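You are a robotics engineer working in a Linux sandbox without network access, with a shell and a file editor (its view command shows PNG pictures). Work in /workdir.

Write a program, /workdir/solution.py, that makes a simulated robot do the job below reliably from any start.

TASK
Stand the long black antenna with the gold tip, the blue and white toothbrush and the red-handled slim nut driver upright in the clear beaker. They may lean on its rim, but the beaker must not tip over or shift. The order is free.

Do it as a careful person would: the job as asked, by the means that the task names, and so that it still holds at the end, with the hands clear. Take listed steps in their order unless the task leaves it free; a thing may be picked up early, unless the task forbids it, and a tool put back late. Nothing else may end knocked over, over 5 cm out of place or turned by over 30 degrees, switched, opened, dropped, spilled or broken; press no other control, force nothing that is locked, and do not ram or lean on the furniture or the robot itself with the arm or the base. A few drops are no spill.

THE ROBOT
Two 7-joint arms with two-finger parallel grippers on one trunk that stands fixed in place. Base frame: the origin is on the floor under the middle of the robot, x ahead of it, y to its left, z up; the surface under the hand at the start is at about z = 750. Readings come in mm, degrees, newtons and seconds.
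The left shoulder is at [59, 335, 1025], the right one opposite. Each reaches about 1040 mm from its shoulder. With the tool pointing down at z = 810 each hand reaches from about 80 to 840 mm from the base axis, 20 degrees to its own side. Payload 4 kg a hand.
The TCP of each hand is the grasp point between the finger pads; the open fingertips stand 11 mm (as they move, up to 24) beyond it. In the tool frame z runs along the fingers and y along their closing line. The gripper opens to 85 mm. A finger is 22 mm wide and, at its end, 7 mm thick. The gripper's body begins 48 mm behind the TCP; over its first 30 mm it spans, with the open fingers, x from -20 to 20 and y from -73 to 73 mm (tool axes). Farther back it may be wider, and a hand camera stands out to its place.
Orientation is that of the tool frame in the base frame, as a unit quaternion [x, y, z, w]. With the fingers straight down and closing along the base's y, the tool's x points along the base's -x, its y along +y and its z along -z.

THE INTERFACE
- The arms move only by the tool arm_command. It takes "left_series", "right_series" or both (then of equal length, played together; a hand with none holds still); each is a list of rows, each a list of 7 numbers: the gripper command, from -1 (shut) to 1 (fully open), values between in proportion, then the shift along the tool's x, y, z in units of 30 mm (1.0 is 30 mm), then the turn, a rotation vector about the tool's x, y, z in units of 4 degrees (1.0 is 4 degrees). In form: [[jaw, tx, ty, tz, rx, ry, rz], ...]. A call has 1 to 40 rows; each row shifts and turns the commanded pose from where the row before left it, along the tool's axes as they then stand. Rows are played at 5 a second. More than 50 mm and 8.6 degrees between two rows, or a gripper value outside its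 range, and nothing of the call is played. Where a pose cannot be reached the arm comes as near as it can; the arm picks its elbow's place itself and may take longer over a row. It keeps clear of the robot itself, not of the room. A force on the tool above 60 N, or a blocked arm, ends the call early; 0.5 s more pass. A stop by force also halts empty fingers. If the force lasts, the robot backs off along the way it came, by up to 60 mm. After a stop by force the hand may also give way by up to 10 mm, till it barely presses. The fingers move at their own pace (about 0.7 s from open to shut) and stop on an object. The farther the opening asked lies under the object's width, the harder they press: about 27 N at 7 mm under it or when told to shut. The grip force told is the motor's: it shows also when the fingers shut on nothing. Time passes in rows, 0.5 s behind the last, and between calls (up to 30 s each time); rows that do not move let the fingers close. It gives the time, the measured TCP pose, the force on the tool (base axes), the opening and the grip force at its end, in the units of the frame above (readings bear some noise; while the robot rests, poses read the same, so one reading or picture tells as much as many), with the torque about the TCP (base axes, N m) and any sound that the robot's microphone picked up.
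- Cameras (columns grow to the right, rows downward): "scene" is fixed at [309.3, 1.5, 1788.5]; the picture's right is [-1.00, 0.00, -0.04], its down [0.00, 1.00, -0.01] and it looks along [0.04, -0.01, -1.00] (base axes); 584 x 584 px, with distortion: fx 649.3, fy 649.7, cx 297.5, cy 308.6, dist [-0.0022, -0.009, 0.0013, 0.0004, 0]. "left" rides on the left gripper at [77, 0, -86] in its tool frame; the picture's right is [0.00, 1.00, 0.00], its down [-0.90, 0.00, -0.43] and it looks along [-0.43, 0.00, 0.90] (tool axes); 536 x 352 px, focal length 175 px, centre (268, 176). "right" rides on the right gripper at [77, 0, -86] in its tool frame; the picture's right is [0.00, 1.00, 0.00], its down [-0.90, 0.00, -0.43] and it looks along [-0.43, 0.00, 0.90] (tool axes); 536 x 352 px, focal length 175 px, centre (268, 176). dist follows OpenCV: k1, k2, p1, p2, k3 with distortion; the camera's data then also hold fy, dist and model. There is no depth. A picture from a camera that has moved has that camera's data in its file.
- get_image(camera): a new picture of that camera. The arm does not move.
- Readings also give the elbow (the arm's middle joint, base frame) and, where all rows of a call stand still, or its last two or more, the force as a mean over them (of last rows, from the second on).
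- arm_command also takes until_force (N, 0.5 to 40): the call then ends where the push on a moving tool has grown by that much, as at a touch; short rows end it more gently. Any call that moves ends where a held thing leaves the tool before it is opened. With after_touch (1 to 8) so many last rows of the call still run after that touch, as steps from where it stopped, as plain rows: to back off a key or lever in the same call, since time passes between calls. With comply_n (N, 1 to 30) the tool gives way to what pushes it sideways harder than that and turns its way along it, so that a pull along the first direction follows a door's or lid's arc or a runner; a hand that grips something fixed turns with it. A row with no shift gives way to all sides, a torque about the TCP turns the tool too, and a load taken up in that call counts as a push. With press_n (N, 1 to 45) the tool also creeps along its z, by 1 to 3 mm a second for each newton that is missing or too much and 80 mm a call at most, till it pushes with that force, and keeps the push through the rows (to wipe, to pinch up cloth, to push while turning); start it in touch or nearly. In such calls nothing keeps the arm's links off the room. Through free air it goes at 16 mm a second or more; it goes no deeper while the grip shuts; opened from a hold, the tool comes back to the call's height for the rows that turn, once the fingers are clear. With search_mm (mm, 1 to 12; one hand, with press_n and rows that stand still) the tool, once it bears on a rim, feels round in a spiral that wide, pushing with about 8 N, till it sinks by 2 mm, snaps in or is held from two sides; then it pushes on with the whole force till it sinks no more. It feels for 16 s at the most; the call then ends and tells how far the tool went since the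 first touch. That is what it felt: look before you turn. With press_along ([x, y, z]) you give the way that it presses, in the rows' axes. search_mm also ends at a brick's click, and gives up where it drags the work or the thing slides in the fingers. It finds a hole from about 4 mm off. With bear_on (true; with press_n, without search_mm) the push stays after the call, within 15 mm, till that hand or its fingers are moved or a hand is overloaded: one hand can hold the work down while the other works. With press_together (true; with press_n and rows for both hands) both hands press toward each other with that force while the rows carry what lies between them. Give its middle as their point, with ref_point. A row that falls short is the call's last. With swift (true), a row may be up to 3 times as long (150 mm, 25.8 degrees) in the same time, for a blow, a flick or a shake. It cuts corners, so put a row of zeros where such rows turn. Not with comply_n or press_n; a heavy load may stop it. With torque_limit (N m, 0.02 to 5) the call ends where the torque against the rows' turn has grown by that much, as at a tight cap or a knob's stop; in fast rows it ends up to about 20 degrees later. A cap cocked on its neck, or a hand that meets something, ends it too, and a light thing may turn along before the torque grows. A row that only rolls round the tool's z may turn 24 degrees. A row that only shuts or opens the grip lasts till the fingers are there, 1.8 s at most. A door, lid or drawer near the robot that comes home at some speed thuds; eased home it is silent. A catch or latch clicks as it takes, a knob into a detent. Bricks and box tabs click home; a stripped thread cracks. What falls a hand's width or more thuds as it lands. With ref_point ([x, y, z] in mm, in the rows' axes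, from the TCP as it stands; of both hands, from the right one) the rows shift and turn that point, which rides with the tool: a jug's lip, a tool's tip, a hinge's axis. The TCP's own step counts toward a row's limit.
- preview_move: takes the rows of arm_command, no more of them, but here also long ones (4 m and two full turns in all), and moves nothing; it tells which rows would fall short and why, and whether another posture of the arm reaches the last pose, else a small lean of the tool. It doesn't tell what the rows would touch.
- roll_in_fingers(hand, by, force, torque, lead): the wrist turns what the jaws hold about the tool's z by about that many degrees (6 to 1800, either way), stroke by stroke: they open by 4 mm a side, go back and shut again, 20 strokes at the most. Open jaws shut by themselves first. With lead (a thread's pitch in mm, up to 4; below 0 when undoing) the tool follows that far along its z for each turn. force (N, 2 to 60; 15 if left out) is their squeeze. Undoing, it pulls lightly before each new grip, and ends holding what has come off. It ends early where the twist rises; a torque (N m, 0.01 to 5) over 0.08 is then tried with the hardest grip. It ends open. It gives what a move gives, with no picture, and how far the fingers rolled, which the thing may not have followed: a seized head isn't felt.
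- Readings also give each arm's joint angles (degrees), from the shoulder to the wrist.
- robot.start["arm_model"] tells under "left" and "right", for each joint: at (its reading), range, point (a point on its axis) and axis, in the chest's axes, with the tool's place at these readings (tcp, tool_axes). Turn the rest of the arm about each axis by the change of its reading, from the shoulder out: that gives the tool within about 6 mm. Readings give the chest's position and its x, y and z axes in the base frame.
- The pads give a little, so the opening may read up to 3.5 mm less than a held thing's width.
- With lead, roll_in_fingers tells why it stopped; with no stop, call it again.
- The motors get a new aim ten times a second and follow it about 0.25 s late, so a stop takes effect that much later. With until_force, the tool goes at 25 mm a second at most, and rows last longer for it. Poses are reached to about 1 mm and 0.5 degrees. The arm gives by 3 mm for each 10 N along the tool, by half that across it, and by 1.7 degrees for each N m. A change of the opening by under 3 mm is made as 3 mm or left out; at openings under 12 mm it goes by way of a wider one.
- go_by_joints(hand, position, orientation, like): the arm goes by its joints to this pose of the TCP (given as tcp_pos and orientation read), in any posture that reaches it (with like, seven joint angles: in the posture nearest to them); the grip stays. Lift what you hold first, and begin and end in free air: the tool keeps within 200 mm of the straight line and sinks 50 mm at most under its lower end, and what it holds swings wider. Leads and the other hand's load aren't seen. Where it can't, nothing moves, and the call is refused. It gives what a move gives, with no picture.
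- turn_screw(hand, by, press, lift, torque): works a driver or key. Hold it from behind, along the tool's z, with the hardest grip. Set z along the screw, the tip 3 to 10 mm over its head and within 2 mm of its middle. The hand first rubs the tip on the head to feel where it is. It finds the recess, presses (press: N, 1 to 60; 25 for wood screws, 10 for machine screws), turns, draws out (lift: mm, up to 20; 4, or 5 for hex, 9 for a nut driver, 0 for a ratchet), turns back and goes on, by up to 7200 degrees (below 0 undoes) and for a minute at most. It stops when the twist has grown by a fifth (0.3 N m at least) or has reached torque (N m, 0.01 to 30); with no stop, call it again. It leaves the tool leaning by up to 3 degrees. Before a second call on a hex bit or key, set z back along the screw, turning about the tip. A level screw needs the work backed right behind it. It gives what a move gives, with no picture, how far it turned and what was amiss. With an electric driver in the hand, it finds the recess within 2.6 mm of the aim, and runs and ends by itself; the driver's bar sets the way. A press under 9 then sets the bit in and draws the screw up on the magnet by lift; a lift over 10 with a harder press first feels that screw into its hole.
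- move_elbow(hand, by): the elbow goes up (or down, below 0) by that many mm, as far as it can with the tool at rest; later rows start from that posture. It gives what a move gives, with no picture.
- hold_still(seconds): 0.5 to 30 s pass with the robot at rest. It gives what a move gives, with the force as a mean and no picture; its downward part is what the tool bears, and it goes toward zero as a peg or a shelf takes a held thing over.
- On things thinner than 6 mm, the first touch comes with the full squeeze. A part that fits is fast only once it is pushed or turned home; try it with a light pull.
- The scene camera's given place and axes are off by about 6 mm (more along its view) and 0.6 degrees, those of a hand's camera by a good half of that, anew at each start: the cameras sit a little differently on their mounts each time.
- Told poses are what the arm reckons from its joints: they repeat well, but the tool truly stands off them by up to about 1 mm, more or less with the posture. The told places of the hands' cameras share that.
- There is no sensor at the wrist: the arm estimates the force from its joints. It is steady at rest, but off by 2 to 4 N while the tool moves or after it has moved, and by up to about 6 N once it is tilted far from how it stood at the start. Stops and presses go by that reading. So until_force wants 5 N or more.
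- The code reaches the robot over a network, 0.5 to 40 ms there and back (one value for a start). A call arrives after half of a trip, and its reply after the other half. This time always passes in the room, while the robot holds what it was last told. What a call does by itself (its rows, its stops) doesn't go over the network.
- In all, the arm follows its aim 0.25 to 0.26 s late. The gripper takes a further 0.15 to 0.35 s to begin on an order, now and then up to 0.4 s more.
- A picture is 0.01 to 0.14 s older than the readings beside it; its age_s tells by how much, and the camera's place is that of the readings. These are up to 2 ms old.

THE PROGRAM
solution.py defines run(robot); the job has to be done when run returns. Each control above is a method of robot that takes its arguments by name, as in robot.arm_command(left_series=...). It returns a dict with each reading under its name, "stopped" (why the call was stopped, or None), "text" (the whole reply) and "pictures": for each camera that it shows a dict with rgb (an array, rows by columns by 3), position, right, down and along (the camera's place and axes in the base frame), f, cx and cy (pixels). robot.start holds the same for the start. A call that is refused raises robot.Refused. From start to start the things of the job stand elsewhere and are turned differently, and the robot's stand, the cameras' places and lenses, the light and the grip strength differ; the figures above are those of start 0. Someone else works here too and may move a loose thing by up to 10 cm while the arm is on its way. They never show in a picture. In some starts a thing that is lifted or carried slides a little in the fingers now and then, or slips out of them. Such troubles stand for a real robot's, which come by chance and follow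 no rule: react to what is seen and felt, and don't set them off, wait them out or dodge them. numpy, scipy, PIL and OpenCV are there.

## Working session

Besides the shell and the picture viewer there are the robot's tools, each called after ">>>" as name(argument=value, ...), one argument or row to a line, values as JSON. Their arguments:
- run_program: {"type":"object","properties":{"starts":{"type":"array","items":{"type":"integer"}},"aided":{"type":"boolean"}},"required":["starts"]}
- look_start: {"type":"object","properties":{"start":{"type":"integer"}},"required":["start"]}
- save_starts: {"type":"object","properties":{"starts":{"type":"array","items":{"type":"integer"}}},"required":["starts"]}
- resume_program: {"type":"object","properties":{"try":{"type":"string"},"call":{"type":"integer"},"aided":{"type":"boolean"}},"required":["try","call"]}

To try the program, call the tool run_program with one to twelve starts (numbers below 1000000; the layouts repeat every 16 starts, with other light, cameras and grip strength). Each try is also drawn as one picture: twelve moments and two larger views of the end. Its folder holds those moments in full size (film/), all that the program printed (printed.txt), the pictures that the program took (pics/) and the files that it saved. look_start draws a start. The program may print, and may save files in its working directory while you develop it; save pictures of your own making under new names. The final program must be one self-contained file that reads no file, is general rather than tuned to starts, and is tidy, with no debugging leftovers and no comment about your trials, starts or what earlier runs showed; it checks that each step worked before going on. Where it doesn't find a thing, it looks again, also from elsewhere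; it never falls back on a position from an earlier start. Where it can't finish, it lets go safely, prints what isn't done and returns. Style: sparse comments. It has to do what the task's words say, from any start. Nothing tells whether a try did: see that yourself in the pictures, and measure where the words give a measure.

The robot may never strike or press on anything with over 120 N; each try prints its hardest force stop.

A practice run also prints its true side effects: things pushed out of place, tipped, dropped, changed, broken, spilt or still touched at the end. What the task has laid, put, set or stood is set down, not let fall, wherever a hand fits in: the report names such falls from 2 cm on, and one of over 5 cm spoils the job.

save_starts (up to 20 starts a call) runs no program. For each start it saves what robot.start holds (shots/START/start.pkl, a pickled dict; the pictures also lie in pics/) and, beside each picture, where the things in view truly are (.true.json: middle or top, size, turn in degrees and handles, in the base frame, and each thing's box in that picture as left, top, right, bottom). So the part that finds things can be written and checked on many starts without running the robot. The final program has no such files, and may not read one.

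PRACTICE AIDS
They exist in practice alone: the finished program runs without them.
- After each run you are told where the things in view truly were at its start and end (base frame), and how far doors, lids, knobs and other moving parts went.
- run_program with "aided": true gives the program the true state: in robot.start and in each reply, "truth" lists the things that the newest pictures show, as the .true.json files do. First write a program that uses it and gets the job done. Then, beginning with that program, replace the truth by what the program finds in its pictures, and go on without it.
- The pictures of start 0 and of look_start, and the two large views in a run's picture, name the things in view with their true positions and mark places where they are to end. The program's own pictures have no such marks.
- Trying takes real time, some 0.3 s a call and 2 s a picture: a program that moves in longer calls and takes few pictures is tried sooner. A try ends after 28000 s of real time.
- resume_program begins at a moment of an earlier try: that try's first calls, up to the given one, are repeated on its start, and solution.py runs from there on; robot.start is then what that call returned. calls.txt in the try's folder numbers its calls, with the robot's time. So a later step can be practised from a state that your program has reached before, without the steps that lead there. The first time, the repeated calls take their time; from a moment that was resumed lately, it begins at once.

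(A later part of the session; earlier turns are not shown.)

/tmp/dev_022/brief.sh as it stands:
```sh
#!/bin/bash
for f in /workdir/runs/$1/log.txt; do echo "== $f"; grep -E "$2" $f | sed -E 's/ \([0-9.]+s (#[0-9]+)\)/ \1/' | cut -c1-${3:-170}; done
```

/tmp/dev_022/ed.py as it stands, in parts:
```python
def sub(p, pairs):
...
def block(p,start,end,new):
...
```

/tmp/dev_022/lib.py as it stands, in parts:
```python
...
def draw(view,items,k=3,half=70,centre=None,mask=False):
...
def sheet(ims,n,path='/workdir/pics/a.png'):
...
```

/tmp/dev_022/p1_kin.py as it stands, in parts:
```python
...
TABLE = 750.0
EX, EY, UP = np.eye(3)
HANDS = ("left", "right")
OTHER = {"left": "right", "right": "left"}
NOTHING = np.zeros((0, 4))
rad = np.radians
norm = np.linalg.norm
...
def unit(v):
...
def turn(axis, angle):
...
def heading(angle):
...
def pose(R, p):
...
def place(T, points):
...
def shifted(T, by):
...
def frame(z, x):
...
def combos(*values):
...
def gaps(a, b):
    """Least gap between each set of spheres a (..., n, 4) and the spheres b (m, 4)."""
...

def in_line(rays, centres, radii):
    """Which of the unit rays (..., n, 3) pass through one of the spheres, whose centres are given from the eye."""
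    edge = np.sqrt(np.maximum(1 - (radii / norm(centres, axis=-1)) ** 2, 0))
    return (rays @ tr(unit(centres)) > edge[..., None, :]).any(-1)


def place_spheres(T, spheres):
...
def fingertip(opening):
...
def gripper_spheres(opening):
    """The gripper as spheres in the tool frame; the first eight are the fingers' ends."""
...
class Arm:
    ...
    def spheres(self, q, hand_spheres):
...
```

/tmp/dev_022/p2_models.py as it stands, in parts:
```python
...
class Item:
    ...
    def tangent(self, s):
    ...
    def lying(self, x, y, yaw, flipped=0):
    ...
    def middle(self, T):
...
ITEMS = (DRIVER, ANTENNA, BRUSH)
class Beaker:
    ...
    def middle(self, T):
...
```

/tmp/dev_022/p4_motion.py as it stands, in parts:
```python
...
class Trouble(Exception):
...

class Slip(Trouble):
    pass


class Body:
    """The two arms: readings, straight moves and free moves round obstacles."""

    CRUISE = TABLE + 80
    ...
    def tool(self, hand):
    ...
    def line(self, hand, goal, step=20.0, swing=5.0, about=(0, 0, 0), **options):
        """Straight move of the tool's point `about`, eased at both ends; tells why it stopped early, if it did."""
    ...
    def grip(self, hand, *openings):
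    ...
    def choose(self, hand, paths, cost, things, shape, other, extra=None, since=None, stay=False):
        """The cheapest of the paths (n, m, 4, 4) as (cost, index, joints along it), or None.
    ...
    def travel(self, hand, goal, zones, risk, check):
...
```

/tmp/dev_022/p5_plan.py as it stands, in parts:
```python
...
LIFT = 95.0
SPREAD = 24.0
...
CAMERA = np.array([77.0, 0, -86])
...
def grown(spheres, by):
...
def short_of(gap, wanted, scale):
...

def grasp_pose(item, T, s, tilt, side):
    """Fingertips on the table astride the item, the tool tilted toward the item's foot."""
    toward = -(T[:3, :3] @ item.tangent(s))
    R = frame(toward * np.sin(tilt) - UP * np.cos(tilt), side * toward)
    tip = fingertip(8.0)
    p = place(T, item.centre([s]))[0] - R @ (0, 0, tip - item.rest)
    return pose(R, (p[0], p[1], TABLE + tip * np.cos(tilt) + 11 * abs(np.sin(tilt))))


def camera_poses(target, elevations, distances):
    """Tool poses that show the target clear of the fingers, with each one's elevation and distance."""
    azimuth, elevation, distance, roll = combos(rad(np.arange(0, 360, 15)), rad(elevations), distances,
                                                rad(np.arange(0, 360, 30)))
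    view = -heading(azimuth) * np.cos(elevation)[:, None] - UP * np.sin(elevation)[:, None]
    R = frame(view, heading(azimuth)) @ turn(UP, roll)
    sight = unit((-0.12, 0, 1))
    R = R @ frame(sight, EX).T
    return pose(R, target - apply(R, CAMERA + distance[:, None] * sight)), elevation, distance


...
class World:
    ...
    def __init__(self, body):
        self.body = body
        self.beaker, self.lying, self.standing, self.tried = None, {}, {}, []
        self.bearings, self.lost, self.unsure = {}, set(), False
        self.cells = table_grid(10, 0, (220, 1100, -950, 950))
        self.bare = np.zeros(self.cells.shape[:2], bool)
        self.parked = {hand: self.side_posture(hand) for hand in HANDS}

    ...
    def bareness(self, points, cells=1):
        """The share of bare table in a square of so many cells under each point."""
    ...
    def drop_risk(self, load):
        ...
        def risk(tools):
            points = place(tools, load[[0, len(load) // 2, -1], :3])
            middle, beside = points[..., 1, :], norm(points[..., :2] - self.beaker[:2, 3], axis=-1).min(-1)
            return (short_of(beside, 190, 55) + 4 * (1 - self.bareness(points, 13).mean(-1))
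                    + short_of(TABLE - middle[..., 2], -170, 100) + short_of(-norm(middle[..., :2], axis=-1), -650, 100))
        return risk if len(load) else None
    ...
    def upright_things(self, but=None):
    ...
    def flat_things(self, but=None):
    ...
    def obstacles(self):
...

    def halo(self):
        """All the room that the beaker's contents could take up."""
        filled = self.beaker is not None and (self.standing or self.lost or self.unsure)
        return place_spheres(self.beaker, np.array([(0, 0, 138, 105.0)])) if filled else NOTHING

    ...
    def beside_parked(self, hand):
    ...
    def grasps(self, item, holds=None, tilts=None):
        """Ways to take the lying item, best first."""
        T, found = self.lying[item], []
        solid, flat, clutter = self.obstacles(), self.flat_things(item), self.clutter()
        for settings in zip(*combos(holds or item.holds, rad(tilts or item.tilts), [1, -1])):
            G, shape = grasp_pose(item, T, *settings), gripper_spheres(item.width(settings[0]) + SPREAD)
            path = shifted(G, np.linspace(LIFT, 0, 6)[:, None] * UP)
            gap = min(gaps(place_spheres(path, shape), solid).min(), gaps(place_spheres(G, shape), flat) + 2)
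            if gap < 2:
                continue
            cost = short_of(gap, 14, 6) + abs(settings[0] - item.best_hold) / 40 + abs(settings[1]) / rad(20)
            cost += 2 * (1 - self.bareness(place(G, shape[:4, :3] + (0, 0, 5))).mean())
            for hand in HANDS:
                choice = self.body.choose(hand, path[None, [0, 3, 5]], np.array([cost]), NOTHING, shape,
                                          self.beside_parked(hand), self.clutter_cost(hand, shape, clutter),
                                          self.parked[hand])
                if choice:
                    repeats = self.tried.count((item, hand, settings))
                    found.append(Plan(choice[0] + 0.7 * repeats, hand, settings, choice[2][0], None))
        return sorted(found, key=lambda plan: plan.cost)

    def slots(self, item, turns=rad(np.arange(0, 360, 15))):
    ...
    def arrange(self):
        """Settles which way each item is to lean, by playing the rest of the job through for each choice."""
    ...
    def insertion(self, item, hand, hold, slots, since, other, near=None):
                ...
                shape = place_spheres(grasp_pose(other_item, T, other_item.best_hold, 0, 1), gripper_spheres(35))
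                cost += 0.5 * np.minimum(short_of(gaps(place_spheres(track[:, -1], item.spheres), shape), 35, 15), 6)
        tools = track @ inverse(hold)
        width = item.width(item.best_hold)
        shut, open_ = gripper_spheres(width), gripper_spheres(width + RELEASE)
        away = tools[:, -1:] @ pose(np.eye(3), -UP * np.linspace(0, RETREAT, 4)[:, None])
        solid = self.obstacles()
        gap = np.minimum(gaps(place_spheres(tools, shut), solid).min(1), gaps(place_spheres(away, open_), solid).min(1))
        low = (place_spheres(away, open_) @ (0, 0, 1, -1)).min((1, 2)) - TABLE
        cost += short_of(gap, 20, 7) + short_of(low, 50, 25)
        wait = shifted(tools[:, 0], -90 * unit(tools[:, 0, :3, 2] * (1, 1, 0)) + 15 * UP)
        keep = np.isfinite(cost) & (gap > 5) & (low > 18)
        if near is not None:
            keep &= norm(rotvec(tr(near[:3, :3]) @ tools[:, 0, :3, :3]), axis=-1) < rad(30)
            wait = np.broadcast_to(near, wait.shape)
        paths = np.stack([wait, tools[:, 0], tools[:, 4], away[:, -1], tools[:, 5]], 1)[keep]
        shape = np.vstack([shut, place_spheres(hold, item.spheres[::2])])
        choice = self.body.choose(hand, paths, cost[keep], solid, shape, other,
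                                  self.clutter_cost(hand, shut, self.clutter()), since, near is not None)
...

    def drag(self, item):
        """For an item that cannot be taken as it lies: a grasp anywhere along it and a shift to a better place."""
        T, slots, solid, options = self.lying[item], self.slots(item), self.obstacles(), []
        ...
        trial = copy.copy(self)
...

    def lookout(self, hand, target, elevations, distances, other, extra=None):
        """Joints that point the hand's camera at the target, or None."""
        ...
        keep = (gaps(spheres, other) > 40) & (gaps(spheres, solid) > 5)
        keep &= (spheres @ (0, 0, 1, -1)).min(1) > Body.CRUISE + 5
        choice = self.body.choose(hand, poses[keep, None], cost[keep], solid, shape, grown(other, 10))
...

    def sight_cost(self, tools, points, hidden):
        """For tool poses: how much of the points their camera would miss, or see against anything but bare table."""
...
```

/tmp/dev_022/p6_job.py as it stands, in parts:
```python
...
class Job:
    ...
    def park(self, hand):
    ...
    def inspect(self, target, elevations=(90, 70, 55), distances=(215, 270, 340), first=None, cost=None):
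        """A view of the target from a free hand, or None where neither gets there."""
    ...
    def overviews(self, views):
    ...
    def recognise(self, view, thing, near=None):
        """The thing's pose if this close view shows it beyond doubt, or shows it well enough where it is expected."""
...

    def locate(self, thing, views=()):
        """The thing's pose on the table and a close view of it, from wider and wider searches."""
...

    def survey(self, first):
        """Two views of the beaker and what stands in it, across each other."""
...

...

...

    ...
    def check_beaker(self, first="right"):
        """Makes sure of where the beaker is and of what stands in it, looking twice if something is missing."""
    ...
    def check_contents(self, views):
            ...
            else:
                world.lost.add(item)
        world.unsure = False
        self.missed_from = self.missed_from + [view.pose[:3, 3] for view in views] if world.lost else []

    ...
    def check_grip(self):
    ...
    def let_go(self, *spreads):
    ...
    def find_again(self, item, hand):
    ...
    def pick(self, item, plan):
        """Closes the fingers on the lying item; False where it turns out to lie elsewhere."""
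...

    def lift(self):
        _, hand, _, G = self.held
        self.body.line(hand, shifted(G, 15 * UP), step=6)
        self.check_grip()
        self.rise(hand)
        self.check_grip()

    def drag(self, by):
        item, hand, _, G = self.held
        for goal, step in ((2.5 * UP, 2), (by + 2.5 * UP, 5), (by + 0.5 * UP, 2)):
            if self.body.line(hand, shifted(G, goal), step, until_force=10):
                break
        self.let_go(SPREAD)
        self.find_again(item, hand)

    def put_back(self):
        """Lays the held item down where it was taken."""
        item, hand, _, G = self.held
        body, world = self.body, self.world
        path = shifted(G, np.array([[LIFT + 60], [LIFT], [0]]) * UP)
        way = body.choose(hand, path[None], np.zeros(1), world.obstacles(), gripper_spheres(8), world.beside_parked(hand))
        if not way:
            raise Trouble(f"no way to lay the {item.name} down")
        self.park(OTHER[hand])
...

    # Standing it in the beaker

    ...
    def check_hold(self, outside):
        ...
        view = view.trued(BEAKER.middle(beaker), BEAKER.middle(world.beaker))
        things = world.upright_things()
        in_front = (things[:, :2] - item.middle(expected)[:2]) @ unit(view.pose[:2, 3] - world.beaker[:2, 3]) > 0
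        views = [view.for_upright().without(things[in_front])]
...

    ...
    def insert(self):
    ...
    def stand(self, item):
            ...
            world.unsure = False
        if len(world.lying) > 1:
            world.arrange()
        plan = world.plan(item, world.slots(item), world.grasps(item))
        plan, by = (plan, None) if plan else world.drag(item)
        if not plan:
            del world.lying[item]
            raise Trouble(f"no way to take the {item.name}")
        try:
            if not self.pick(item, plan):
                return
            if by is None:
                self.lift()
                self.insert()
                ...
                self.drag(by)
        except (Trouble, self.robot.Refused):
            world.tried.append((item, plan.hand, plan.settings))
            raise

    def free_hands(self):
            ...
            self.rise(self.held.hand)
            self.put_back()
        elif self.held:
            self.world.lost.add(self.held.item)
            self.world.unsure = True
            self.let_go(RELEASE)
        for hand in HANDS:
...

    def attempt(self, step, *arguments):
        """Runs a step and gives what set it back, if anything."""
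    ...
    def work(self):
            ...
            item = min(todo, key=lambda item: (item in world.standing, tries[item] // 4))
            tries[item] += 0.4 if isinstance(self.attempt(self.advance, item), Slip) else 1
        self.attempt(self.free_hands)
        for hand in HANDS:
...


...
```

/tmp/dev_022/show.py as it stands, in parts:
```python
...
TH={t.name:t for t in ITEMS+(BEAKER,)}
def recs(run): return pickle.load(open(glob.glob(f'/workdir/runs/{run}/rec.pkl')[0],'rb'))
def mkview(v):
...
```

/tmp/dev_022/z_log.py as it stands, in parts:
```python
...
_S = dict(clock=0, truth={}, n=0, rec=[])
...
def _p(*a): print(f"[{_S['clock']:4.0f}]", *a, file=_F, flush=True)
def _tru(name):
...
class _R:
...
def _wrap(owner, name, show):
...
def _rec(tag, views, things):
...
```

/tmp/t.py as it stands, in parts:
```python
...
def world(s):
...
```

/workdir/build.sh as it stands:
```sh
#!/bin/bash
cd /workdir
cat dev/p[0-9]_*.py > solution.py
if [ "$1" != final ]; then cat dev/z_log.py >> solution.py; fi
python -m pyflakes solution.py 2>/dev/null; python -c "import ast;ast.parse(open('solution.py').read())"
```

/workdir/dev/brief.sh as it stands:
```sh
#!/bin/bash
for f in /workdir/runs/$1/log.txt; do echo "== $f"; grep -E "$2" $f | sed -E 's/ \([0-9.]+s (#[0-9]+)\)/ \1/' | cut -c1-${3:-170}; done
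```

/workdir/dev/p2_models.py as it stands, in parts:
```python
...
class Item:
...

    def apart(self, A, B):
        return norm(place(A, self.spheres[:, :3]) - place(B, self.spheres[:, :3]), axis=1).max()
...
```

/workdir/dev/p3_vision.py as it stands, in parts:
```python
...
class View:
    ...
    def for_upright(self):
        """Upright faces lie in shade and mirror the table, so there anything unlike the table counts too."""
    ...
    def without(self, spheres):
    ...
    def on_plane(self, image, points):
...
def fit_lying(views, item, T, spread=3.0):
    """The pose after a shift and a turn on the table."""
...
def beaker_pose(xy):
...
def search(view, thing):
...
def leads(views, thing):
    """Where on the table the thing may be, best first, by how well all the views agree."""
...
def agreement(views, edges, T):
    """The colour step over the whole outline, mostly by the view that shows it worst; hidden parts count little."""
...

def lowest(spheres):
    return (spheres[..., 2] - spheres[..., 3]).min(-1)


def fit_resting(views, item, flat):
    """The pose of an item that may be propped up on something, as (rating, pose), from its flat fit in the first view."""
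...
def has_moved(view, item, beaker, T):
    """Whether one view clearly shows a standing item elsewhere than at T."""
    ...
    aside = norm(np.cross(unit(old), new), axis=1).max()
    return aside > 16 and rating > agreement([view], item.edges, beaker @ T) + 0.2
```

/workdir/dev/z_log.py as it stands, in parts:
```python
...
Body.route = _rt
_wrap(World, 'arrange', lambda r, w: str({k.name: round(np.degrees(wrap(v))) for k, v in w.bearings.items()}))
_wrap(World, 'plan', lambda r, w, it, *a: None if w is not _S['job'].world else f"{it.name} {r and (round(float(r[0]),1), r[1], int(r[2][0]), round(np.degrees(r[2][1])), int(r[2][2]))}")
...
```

```bash
cd /workdir && cat > /tmp/e5.py <<'EOF'
exec(open('/workdir/dev/ed.py').read())
sub('p3_vision.py',[('beaker @ T) + 0.2','beaker @ T) + 0.25'),
('''def lowest(spheres):
    return (spheres[..., 2] - spheres[..., 3]).min(-1)


''',''),
])
sub('p1_kin.py',[('''def in_line(''','''def lowest(spheres):
    return (spheres[..., 2] - spheres[..., 3]).min(-1)


def in_line(''')])
sub('p2_models.py',[('''    def apart(self''','''    def propped(self, T):
        return place(T, self.spheres[:, :3])[:, 2].max() > TABLE + self.rest + 9

    def apart(self''')])
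sub('p4_motion.py',[('''class Slip(Trouble):
    pass
''','''class Slip(Trouble):
    pass


class Missing(Trouble):
    pass
''')])
block('p5_plan.py','def grasp_pose(','def camera_poses','''def grasp_pose(item, T, s, tilt, side):
    """Fingertips astride the item, on the table unless it is propped up; the tool tilted toward the item's foot."""
    toward = unit(-(T[:3, :3] @ item.tangent(s)) * (1, 1, 0))
    R = frame(toward * np.sin(tilt) - UP * np.cos(tilt), side * toward)
    tip, centre = fingertip(8.0), place(T, item.centre([s]))[0]
    p = centre - R @ (0, 0, tip - item.rest)
    ground = max(TABLE, centre[2] - item.rest - 4) if item.propped(T) else TABLE
    return pose(R, (p[0], p[1], ground + tip * np.cos(tilt) + 11 * abs(np.sin(tilt))))


''')
block('p5_plan.py','    def drag(self, item):','    def lookout(','''    def any_grasp(self, item):
        """For an item that cannot go into the beaker from where it lies: the best grasp anywhere along it."""
        found = self.grasps(item, range(14, int(item.length) - 12, 12), (0, 20, -20, 40, -40))
        return found[0] if found else None

    def way_clear(self, item, T, G):
        """The shift along the table after which the grasped item can be lifted clear of the beaker."""
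        own = place_spheres(T, item.spheres)
        both = np.vstack([own, place_spheres(G, gripper_spheres(8))])
        way, distance = combos(rad(np.arange(0, 360, 30)), (0, 20, 45, 80))
        aside, t = heading(way) * distance[:, None], np.linspace(0, 1, 7)[:, None]
        slide, rise = (pose(np.eye(3), by) for by in (aside[:, None] * t, aside[:, None] + t * LIFT * UP))
        sliding, rising = (gaps(place_spheres(P, both), self.obstacles()) for P in (slide, rise))
        cost = short_of(sliding.min(1), min(sliding[0, 0], 10), 1) + short_of(rising.min(1), 15, 5) + distance / 40
        cost += (distance > 0) * 6 * (1 - self.bareness(place(slide, own[:, :3])).mean((1, 2)))
        return aside[np.argmin(cost)]

    def laying(self, item, hand, hold):
        """Where to lay a held item down, on open table: the tool's pose there and the joints above it, or None."""
        axis = hold[:3, :3] @ unit(item.centre(item.length) - item.centre(0))
        pitch = np.clip(np.arctan(axis[2] / (axis[0] or 1e-6)), -rad(45), rad(45))
        x, y, yaw = combos(np.arange(300, 620, 45), np.arange(-330, 400, 45), rad(np.arange(0, 360, 30)))
        R = frame(-UP, heading(yaw)) @ turn(EY, pitch)
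        load = place_spheres(hold, item.spheres)
        shape = np.vstack([gripper_spheres(8 + SPREAD), load[::2]])
        tools = pose(R, np.column_stack([x, y, TABLE - lowest(place_spheres(pose(R, 0 * UP), shape))]))
        laid, here = place_spheres(tools, load), self.body.tool(hand)[:2, 3]
        spot = laid[..., :2].mean(1)
        cost = 12 * (1 - self.bareness(laid[..., :3], 11).mean(1)) + norm(spot - here, axis=1) / 250
        cost += short_of(gaps(laid, self.obstacles()), 120, 40) + norm(spot - (430, 0), axis=1) / 150
        cost += short_of(gaps(laid, self.flat_things(item)), 55, 15)
        best = np.argsort(cost)[:400]
        paths = shifted(tools[best, None], np.array([[LIFT + 15], [0]]) * UP)
        way = self.body.choose(hand, paths, cost[best], self.obstacles(), shape, self.beside_parked(hand))
        return way and (tools[best[way[1]]], way[2][0])

''')
sub('p5_plan.py',[
('self.bearings, self.lost, self.unsure = {}, set(), False','self.bearings, self.lost, self.unsure, self.dropped = {}, set(), False, {}'),
('''            return (short_of(beside, 190, 55) + 4 * (1 - self.bareness(points, 13).mean(-1))
                    + short_of(TABLE - middle[..., 2], -170, 100) + short_of(-norm(middle[..., :2], axis=-1), -650, 100))''',
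'''            taken = 2 - (self.bareness(points, 13) + self.bareness(points, 29)).mean(-1)
            return (short_of(beside, 190, 55) + 4 * taken + short_of(TABLE - middle[..., 2], -170, 100)
                    + short_of(-norm(middle[..., :2], axis=-1), -580, 100))'''),
('''            cost += 2 * (1 - self.bareness(place(G, shape[:4, :3] + (0, 0, 5))).mean())
''','''            soles = place(G, shape[:4, :3] + (0, 0, 5))
            cost += 2 * (1 - self.bareness(soles).mean())
            for view in self.dropped.get(item, ()):
                swept = np.linspace(soles, (soles + soles.mean(0)) / 2 + 8 * UP, 4)
                cost += 6 * (1 - view.on_plane(view.wood, swept)[0].mean())
'''),
('''        low = (place_spheres(away, open_) @ (0, 0, 1, -1)).min((1, 2)) - TABLE
        cost += short_of(gap, 20, 7) + short_of(low, 50, 25)
''','''        low = lowest(place_spheres(away, open_)).min(1) - TABLE
        cost += short_of(gap, 20, 7) + short_of(low, 50, 25)
        cost += np.minimum(short_of(gaps(place_spheres(tools[:, ::2], shut), self.swung()).min(1), 15, 18), 2)
'''),
("keep &= (spheres @ (0, 0, 1, -1)).min(1) > Body.CRUISE + 5","keep &= lowest(spheres) > Body.CRUISE + 5"),
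('''    def halo(self):''','''    def swung(self):
        """Where the beaker's contents would be after rolling some way along its rim."""
        return np.vstack([NOTHING] + [place_spheres(self.beaker @ pose(turn(UP, angle), 0 * UP) @ T, item.spheres[::2])
                                      for item, T in self.standing.items() for angle in rad([-45, -22, 22, 45])])

    def halo(self):'''),
])
block('p6_job.py','    def locate(self','    def survey(','''    def size_up(self, item, view):
        """For a dropped item: the best pose in this view and one more from aside, flat or propped, as (rating, pose)."""
        rating, flat = max(search(view, item), key=lambda f: f[0])
        if rating < 0.5 * item.clear.rating:
            return 0, flat
        spot = item.middle(flat)

        def cost(tools):
            along = unit(place(tools, CAMERA[None])[:, 0] - spot) @ flat[:3, 0]
            return 4 * along ** 2 + self.world.sight_cost(tools, place(flat, item.spheres[::3, :3]), self.world.obstacles())

        aside = self.inspect(spot, (50, 60), cost=cost)
        if not aside:
            return rating * (self.recognise(view, item) is not None), flat
        views = [view, aside]
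        rating, T = fit_resting(views, item, flat)
        flat = fit_lying(views, item, flat)
        if not item.propped(T) or agreement(views, item.edges, flat) > rating - 0.06:
            rating, T = max(rating, agreement(views, item.edges, flat)), flat
        self.world.dropped[item] = views
        return rating, T

    def locate(self, thing, views=()):
        """The thing's pose on the table and a close view of it, from wider and wider searches."""
        dismissed = []
        for group in self.overviews(views):
            for rating, T in leads(group, thing)[:3]:
                spot = thing.middle(T)
                if rating < 0.17 or sum(norm(spot - p) < 30 for p in dismissed) > 1:
                    continue
                for _ in range(3):
                    again = any(norm(spot - p) < 30 for p in dismissed)
                    view = self.inspect(spot, (60, 75, 90)) if again else self.inspect(spot)
                    T = view and self.recognise(view, thing)
                    if view and thing in self.world.dropped:
                        rating, resting = self.size_up(thing, view)
                        if rating > (0.5 if T is not None else 0.8) * thing.clear.rating:
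                            return resting, view
                    if T is None:
                        break
                    if norm(thing.middle(T) - spot) < 30:
                        return T, view
                    spot = thing.middle(T)
                dismissed.append(spot)
        raise Missing(f"the {thing.name} was not found")

''')
block('p6_job.py','    def lift(self):','    # Standing it in','''    def lift(self):
        item, hand, hold, G = self.held
        aside = self.world.way_clear(item, G @ hold, G)
        for by in ([2.5 * UP, aside + 2.5 * UP] if aside.any() else []) + [aside + 15 * UP]:
            self.body.line(hand, shifted(G, by), step=6)
            self.check_grip()
        self.rise(hand)
        self.check_grip()

    def lay_down(self):
        """Lays the held item on open table, to be taken afresh."""
        item, hand, hold, _ = self.held
        way = self.world.laying(item, hand, hold)
        if not way:
            raise Trouble(f"no place to lay the {item.name} down")
        self.park(OTHER[hand])
        self.travel(hand, way[1])
        if not self.body.line(hand, shifted(way[0], 10 * UP), step=5, until_force=10):
            self.body.line(hand, shifted(way[0], -4 * UP), step=1.5, until_force=6)
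        self.let_go(6, SPREAD)
        self.find_again(item, hand)

''')
block('p6_job.py','        if len(world.lying) > 1:','        except (Trouble, self.robot.Refused):\n            world.tried','''        world.arrange()
        plan = not item.propped(world.lying[item]) and world.plan(item, world.slots(item), world.grasps(item))
        grasp = plan or world.any_grasp(item)
        if not grasp:
            del world.lying[item]
            raise Trouble(f"no way to take the {item.name}")
        try:
            if self.pick(item, grasp):
                self.lift()
                self.insert() if plan else self.lay_down()
''')
sub('p6_job.py',[
('world.tried.append((item, plan.hand, plan.settings))','world.tried.append((item, grasp.hand, grasp.settings))'),
('self.put_back()','self.lay_down()'),
('''            self.world.lost.add(self.held.item)
''','''            self.world.lost.add(self.held.item)
            self.world.dropped[self.held.item] = ()
'''),
('''                world.lost.add(item)
        world.unsure = False''','''                world.lost.add(item)
                world.dropped[item] = ()
        world.unsure = False'''),
('''        things = world.upright_things()
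        in_front''','''        for other, T in world.standing.items():
            rest = np.vstack([world.upright_things(but=other), place_spheres(expected, item.spheres)])
            if has_moved(view.for_upright().without(grown(rest, 2)), other, world.beaker, T):
                world.unsure = True
                return False
        things = world.upright_things()
        in_front'''),
('''            tries[item] += 0.4 if isinstance(self.attempt(self.advance, item), Slip) else 1
''','''            tries[item] += {Slip: 0.4, Missing: 4}.get(type(self.attempt(self.advance, item)), 1)
'''),
])
sub('z_log.py',[("_wrap(World, 'arrange'","""_wrap(None, 'has_moved', lambda r, v, it, *a: f'{it.name} MOVED' if r else None)
def _s_rest(r, views, item, flat):
    _rec('rest', views, [(item, r[1])]); return f"{item.name} q{r[0]:.2f} flat{agreement(views, item.edges, fit_lying(views, item, flat)):.2f} ends{place(r[1], item.centre([0, item.length])).round().tolist()} {_tru(item.name)}"
_wrap(None, 'fit_resting', _s_rest)
_wrap(World, 'way_clear', lambda r, *a: str(r) if r.any() else None)
_wrap(World, 'any_grasp', lambda r, w, it: f"{it.name} {r and (round(float(r[0]),1), r[1], int(r[2][0]), round(np.degrees(r[2][1])), int(r[2][2]))}")
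_wrap(World, 'laying', lambda r, *a: str(r and r[0][:3, 3]))
_cg = Job.check_grip
def _cg2(j):
    try: _cg(j)
    except Slip:
        T = j.body.tool(j.held.hand) @ j.held.hold; _p('SLIP', j.held.item.name, 'mid', j.held.item.middle(T).round(), 'axis', T[:3, 0]); raise
Job.check_grip = _cg2
_wrap(World, 'arrange'""")])
EOF
python /tmp/e5.py && ./build.sh && cat > dev/exp7.py <<'EOF'

def run(robot):
    R=_R(robot); R.start=dict(robot.start)
    j=Job(R); w=j.world
    try:
        j.body.grip('left',85); j.body.grip('right',85)
        for h in HANDS: j.rise(h)
        w.beaker=beaker_pose(_B); w.lost=set(_LOST); w.unsure=True
        for v in next(iter(j.overviews(()))): pass
        j.check_beaker()
        for i in ITEMS:
            if i is not _ITEM and i in w.lost: w.lost.discard(i)
        j.attempt(j.advance,_ITEM)
        if _ITEM not in w.standing: j.attempt(j.advance,_ITEM)
    except Exception: _p(_tb.format_exc())
    _pickle.dump(_S['rec'], open('rec.pkl', 'wb'))
EOF
cat dev/exp7.py >> solution.py; echo '_B=(513,-434); _LOST=[DRIVER,ANTENNA]; _ITEM=ANTENNA' >> solution.py
```

```text
(no output)
```

>>> resume_program(
  try="022_start307",
  call=171,
  aided=true,
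)

```text
start 307: the program ran to its end; ended at 665 s after 141 calls; force stops 0; side effects: none; picture: runs/023_start307/film.png
truly, at the start (base frame, mm): toothbrush middle [609.0, -67.0, 758.0], turned 129.0 degrees; beaker middle [513.0, -434.0, 785.0], turned -4.0 degrees; nut driver middle [259.0, 22.0, 759.0], turned -83.0 degrees; long antenna middle [373.0, -132.0, 755.0], turned -22.0 degrees; sponge middle [340.0, -380.0, 766.0]; front right bare motor middle [612.0, -284.0, 771.0], turned to -0.0 degrees (shut 0.0, open 360.0); third head strap link middle [670.0, -89.0, 762.0], turned to -0.0 degrees (shut -60.0, open 60.0)
truly, at the end (base frame, mm): toothbrush middle [609.0, -67.0, 758.0], turned 129.0 degrees; beaker middle [513.0, -434.0, 785.0], turned -4.0 degrees; nut driver middle [523.0, -446.0, 831.0], turned -161.0 degrees; long antenna middle [470.0, -450.0, 854.0], turned 13.0 degrees; sponge middle [340.0, -375.0, 766.0]; cleaning dish middle [340.0, -530.0, 763.0], turned -180.0 degrees; pliers middle [372.0, -680.0, 758.0], turned -100.0 degrees; front right bare motor middle [612.0, -284.0, 771.0], turned to -0.0 degrees (shut 0.0, open 360.0); front left bare motor middle [663.0, -442.0, 771.0], turned to 0.0 degrees (shut 0.0, open 360.0); bare quadcopter middle [716.0, -338.0, 780.0], turned -162.0 degrees; second head strap link middle [683.0, -118.0, 762.0], turned to -0.0 degrees (shut -60.0, open 60.0); third head strap link middle [670.0, -89.0, 762.0], turned to -0.0 degrees (shut -60.0, open 60.0); first head strap link middle [709.0, -134.0, 762.0], turned to -0.0 degrees (shut -60.0, open 60.0); rear right bare motor middle [754.0, -237.0, 771.0], turned to -0.0 degrees (shut 0.0, open 360.0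)
truly, parts that move: front right bare motor turns from 0 (shut) to 360 (open) degrees: -0 at the start, -0 to -0 on the way, -0 at the end; third head strap link turns from -60 (shut) to 60 (open) degrees: -0 at the start, -0 to -0 on the way, -0 at the end; front left bare motor turns from 0 (shut) to 360 (open) degrees: 0 at the start, 0 to 0 on the way, 0 at the end; rear right bare motor turns from 0 (shut) to 360 (open) degrees: -0 at the start, -0 to -0 on the way, -0 at the end; second head strap link turns from -60 (shut) to 60 (open) degrees: -0 at the start, -0 to -0 on the way, -0 at the end; rear left bare motor turns from 0 (shut) to 360 (open) degrees: 0 at the start, 0 to 0 on the way, 0 at the end; first head strap link turns from -60 (shut) to 60 (open) degrees: -0 at the start, -0 to -0 on the way, -0 at the end; fifth head strap link turns from -60 (shut) to 60 (open) degrees: -0 at the start, -0 to -0 on the way, -0 at the end
```

```bash
cd /workdir && dev/brief.sh '023_start307' "PRINT|STOP|BARRED|REFUSED|pick |plan |recognise|resting|any_grasp|laying|way_clear|SLIP|Trace|Error|lower" 175; ./build.sh; cat dev/exp7.py >> solution.py; echo '_B=(429,-93); _LOST=[DRIVER]; _ITEM=DRIVER' >> solution.py
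```

```text
== /workdir/runs/023_start307/log.txt
[ 453] recognise antenna NONE TRUE[382, -357, 772] y50 t96 z722 #38
[ 468] fit_resting antenna q0.40 flat0.07 ends[[450.0, -279.0, 760.0], [316.0, -438.0, 783.0]] TRUE[382, -357, 772] y50 t96 z722 #44
[ 468] any_grasp antenna (1.3, 'right', 86, 0, 1) #44
[ 490] recognise antenna [ 386.2 -356.2  784.6] yaw-131 q0.43 e0.00 TRUE[382, -357, 772] y50 t96 z722 #51
[ 492] recognise antenna [ 386.  -355.9  784.6] yaw-131 q0.40 e0.00 TRUE[382, -357, 772] y50 t96 z722 #53
[ 493] recognise antenna [ 385.7 -356.4  784.6] yaw-131 q0.35 e0.00 TRUE[382, -357, 772] y50 t96 z722 #55
[ 497] pick antenna True w6.4 F27.5 z46.5 #57
[ 500] laying [435.  -15.  781.1] #59
[ 513]   STOP 64 arm_command stopped in row 8 (right hand): the force on the tool changed by as much as  | None
[ 522] recognise antenna [441.9 -35.6 754.5] yaw-113 q0.79 e0.71 TRUE[428, -31, 755] y67 t180 z748 #70
[ 531] fit_resting antenna q0.71 flat0.69 ends[[484.0, 59.0, 754.0], [375.0, -119.0, 753.0]] TRUE[428, -31, 755] y67 t180 z748 #74
[ 531] plan antenna (2.3, 'left', 115, 0, -1) #74
[ 565] recognise antenna [440.7 -32.8 754.5] yaw-113 q0.76 e0.63 TRUE[428, -31, 755] y67 t180 z748 #87
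[ 567] recognise antenna [440.8 -32.9 754.5] yaw-113 q0.67 e0.52 TRUE[428, -31, 755] y67 t180 z748 #89
[ 568] recognise antenna [440.8 -32.8 754.5] yaw-113 q0.58 e0.33 TRUE[428, -31, 755] y67 t180 z748 #91
[ 572] pick antenna True w7.2 F28.9 z24.3 #93
[ 608] lower True foot[-12.2  -1.8   3.3] lean10.8@-170 want foot[-13.2  -2.3   6.6] lean10.3@-170 F[0.6, 0.5, 0.9] #110
```

>>> resume_program(
  try="022_start306",
  call=197,
  aided=true,
)

```text
start 306: the program ran to its end; ended at 750 s after 172 calls; force stops 0; side effects: none; picture: runs/024_start306/film.png
truly, at the start (base frame, mm): toothbrush middle [402.0, 83.0, 758.0], turned 76.0 degrees; beaker middle [429.0, -93.0, 785.0], turned 153.0 degrees; nut driver middle [592.0, 25.0, 759.0], turned 64.0 degrees; long antenna middle [454.0, 268.0, 755.0], turned -161.0 degrees
truly, at the end (base frame, mm): toothbrush middle [402.0, 83.0, 758.0], turned 76.0 degrees; beaker middle [429.0, -93.0, 785.0], turned 153.0 degrees; nut driver middle [437.0, -83.0, 832.0], turned -160.0 degrees; long antenna middle [454.0, 268.0, 755.0], turned -161.0 degrees; cleaning dish middle [340.0, -530.0, 763.0], turned 180.0 degrees; pliers middle [372.0, -680.0, 758.0], turned -100.0 degrees; sponge middle [340.0, -380.0, 766.0]; lid middle [440.0, -900.0, 893.0], turned 150.0 degrees; third head strap link middle [671.0, -93.0, 762.0], turned to -13.3 degrees (shut -60.0, open 60.0); second head strap link middle [681.0, -121.0, 762.0], turned to 0.3 degrees (shut -60.0, open 60.0); front right bare motor middle [612.0, -284.0, 771.0], turned to -0.0 degrees (shut 0.0, open 360.0); alcohol bottle middle [440.0, -900.0, 824.0], turned 150.0 degrees; spiral cable wrap middle [709.0, -104.0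, 756.0], turned 111.0 degrees
truly, parts that move: third head strap link turns from -60 (shut) to 60 (open) degrees: -0 at the start, -14.3 to -0 on the way, -13.3 at the end; second head strap link turns from -60 (shut) to 60 (open) degrees: -0 at the start, -1.1 to 0.3 on the way, 0.3 at the end; front right bare motor turns from 0 (shut) to 360 (open) degrees: -0 at the start, -0 to -0 on the way, -0 at the end; rear right bare motor turns from 0 (shut) to 360 (open) degrees: -0 at the start, -0 to -0 on the way, -0 at the end; eighth head strap link turns from -60 (shut) to 60 (open) degrees: -0 at the start, -0 to 2.2 on the way, 2.2 at the end; front left bare motor turns from 0 (shut) to 360 (open) degrees: 0 at the start, 0 to 0 on the way, 0 at the end; rear left bare motor turns from 0 (shut) to 360 (open) degrees: 0 at the start, 0 to 0 on the way, 0 at the end; front left motor turns from 0 (shut) to 360 (open) degrees: 0 at the start, 0 to 0 on the way, 0 at the end
Setback: the nut driver is not in the fingers
```

```bash
cd /workdir && ./build.sh; dev/brief.sh '024_start306' "PRINT|STOP|BARRED|REFUSED|pick |plan |recognise|resting|any_grasp|laying|way_clear|SLIP|Trace|Error|lower" 175; python - <<'EOF'
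__name__='x'
exec(open('/workdir/dev/show.py').read())
ims=[]
for run in ('023_start307','024_start306'):
    r=[r for r in recs(run) if r[0]=='rest'][0]
    for v in r[2]:
        n,T=r[3][0]; ims.append(draw(mkview(v),[(TH[n].edges,T)],1.7,110,TH[n].middle(T)))
sheet(ims,4)
EOF
```

```text
== /workdir/runs/024_start306/log.txt
[ 489] recognise nut driver NONE TRUE[826, -57, 777] y-18 t61 z746 #35
[ 510] fit_resting nut driver q0.28 flat0.20 ends[[414.0, -629.0, 756.0], [360.0, -775.0, 755.0]] TRUE[826, -57, 777] y-18 t61 z746 #46
[ 525] recognise nut driver NONE TRUE[826, -57, 777] y-18 t61 z746 #55
[ 554] recognise nut driver NONE TRUE[826, -57, 777] y-18 t61 z746 #69
[ 558] fit_resting nut driver q0.47 flat0.18 ends[[755.0, -35.0, 758.0], [899.0, -80.0, 798.0]] TRUE[826, -57, 777] y-18 t61 z746 #71
[ 558] any_grasp nut driver (5.4, 'right', 14, -20, -1) #71
[ 567] recognise nut driver [825.4 -57.2 778.4] yaw-18 q0.57 e0.34 TRUE[826, -57, 777] y-18 t61 z746 #75
[ 569] recognise nut driver [824.7 -57.7 778.4] yaw-17 q0.46 e0.30 TRUE[826, -57, 777] y-18 t61 z746 #77
[ 570] recognise nut driver [824.9 -58.1 778.4] yaw-18 q0.40 e0.25 TRUE[826, -57, 777] y-18 t61 z746 #79
[ 574] pick nut driver True w19.5 F41.0 z26.8 #81
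[ 578] laying [435.   75.  775.1] #83
[ 580]   STOP 84 go_by_joints stopped (right hand): the held thing left the tool; the commanded pose is n | None
[ 580] SLIP nut driver mid [586.  53. 920.] axis [ 1.  -0.2 -0. ]
[ 580] PRINT Setback: the nut driver is not in the fingers
[ 643] recognise nut driver [503.2  17.8 758.7] yaw-52 q0.58 e0.42 TRUE[503, 18, 759] y-53 t60 z746 #119
[ 649] fit_resting nut driver q0.60 flat0.59 ends[[455.0, 80.0, 758.0], [551.0, -43.0, 760.0]] TRUE[503, 18, 759] y-53 t60 z746 #122
[ 649] plan nut driver (0.8, 'left', 118, 0, -1) #122
[ 661] recognise nut driver [502.6  18.2 758.7] yaw-52 q0.55 e0.31 TRUE[503, 18, 759] y-53 t60 z746 #126
[ 663] recognise nut driver [502.9  18.  758.7] yaw-53 q0.45 e0.20 TRUE[503, 18, 759] y-53 t60 z746 #128
[ 665] recognise nut driver [504.1  17.6 758.7] yaw-55 q0.32 e0.29 TRUE[503, 18, 759] y-53 t60 z746 #130
[ 669] pick nut driver True w5.5 F38.5 z24.5 #132
[ 705]   STOP 151 arm_command stopped in row 6 (left hand): the force on the tool changed by as much as w | None
[ 706] lower True foot[ 9.  10.4  6.1] lean1.9@51 want foot[ 8.8 10.5  6.3] lean2.0@50 F[-2.0, 0.0, -1.0] #152
```

View /workdir/pics/a.png

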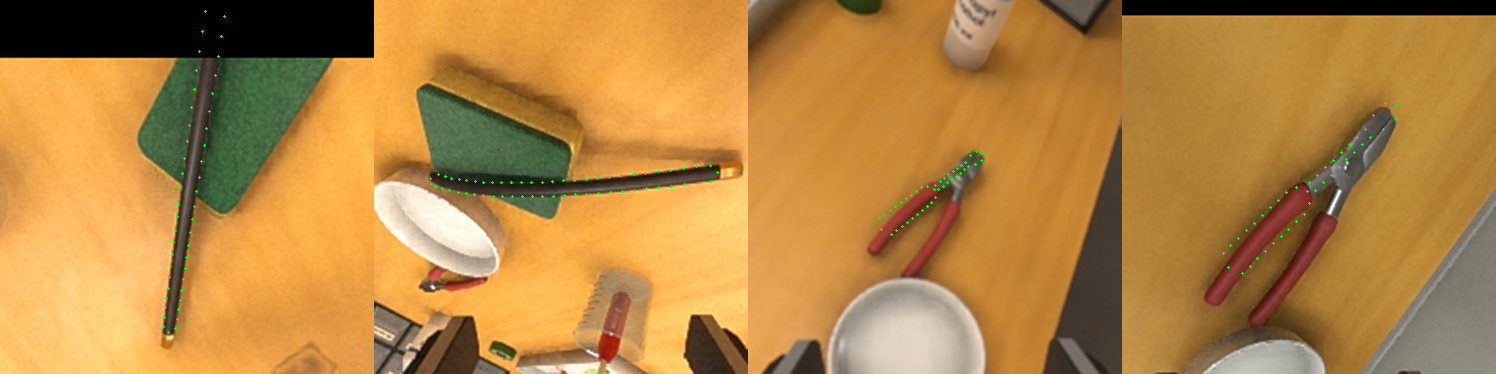

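```bash
cd /workdir && ./build.sh && wc -l solution.py dev/p*.py && python -c "import ast;ast.parse(open('solution.py').read())" && ls runs | tail -5
```

```text
  1864 solution.py
   226 dev/p1_kin.py
   116 dev/p2_models.py
   375 dev/p3_vision.py
   223 dev/p4_motion.py
   339 dev/p5_plan.py
   474 dev/p6_job.py
  3617 total
022_start313
022_start314
022_start315
023_start307
024_start306
```

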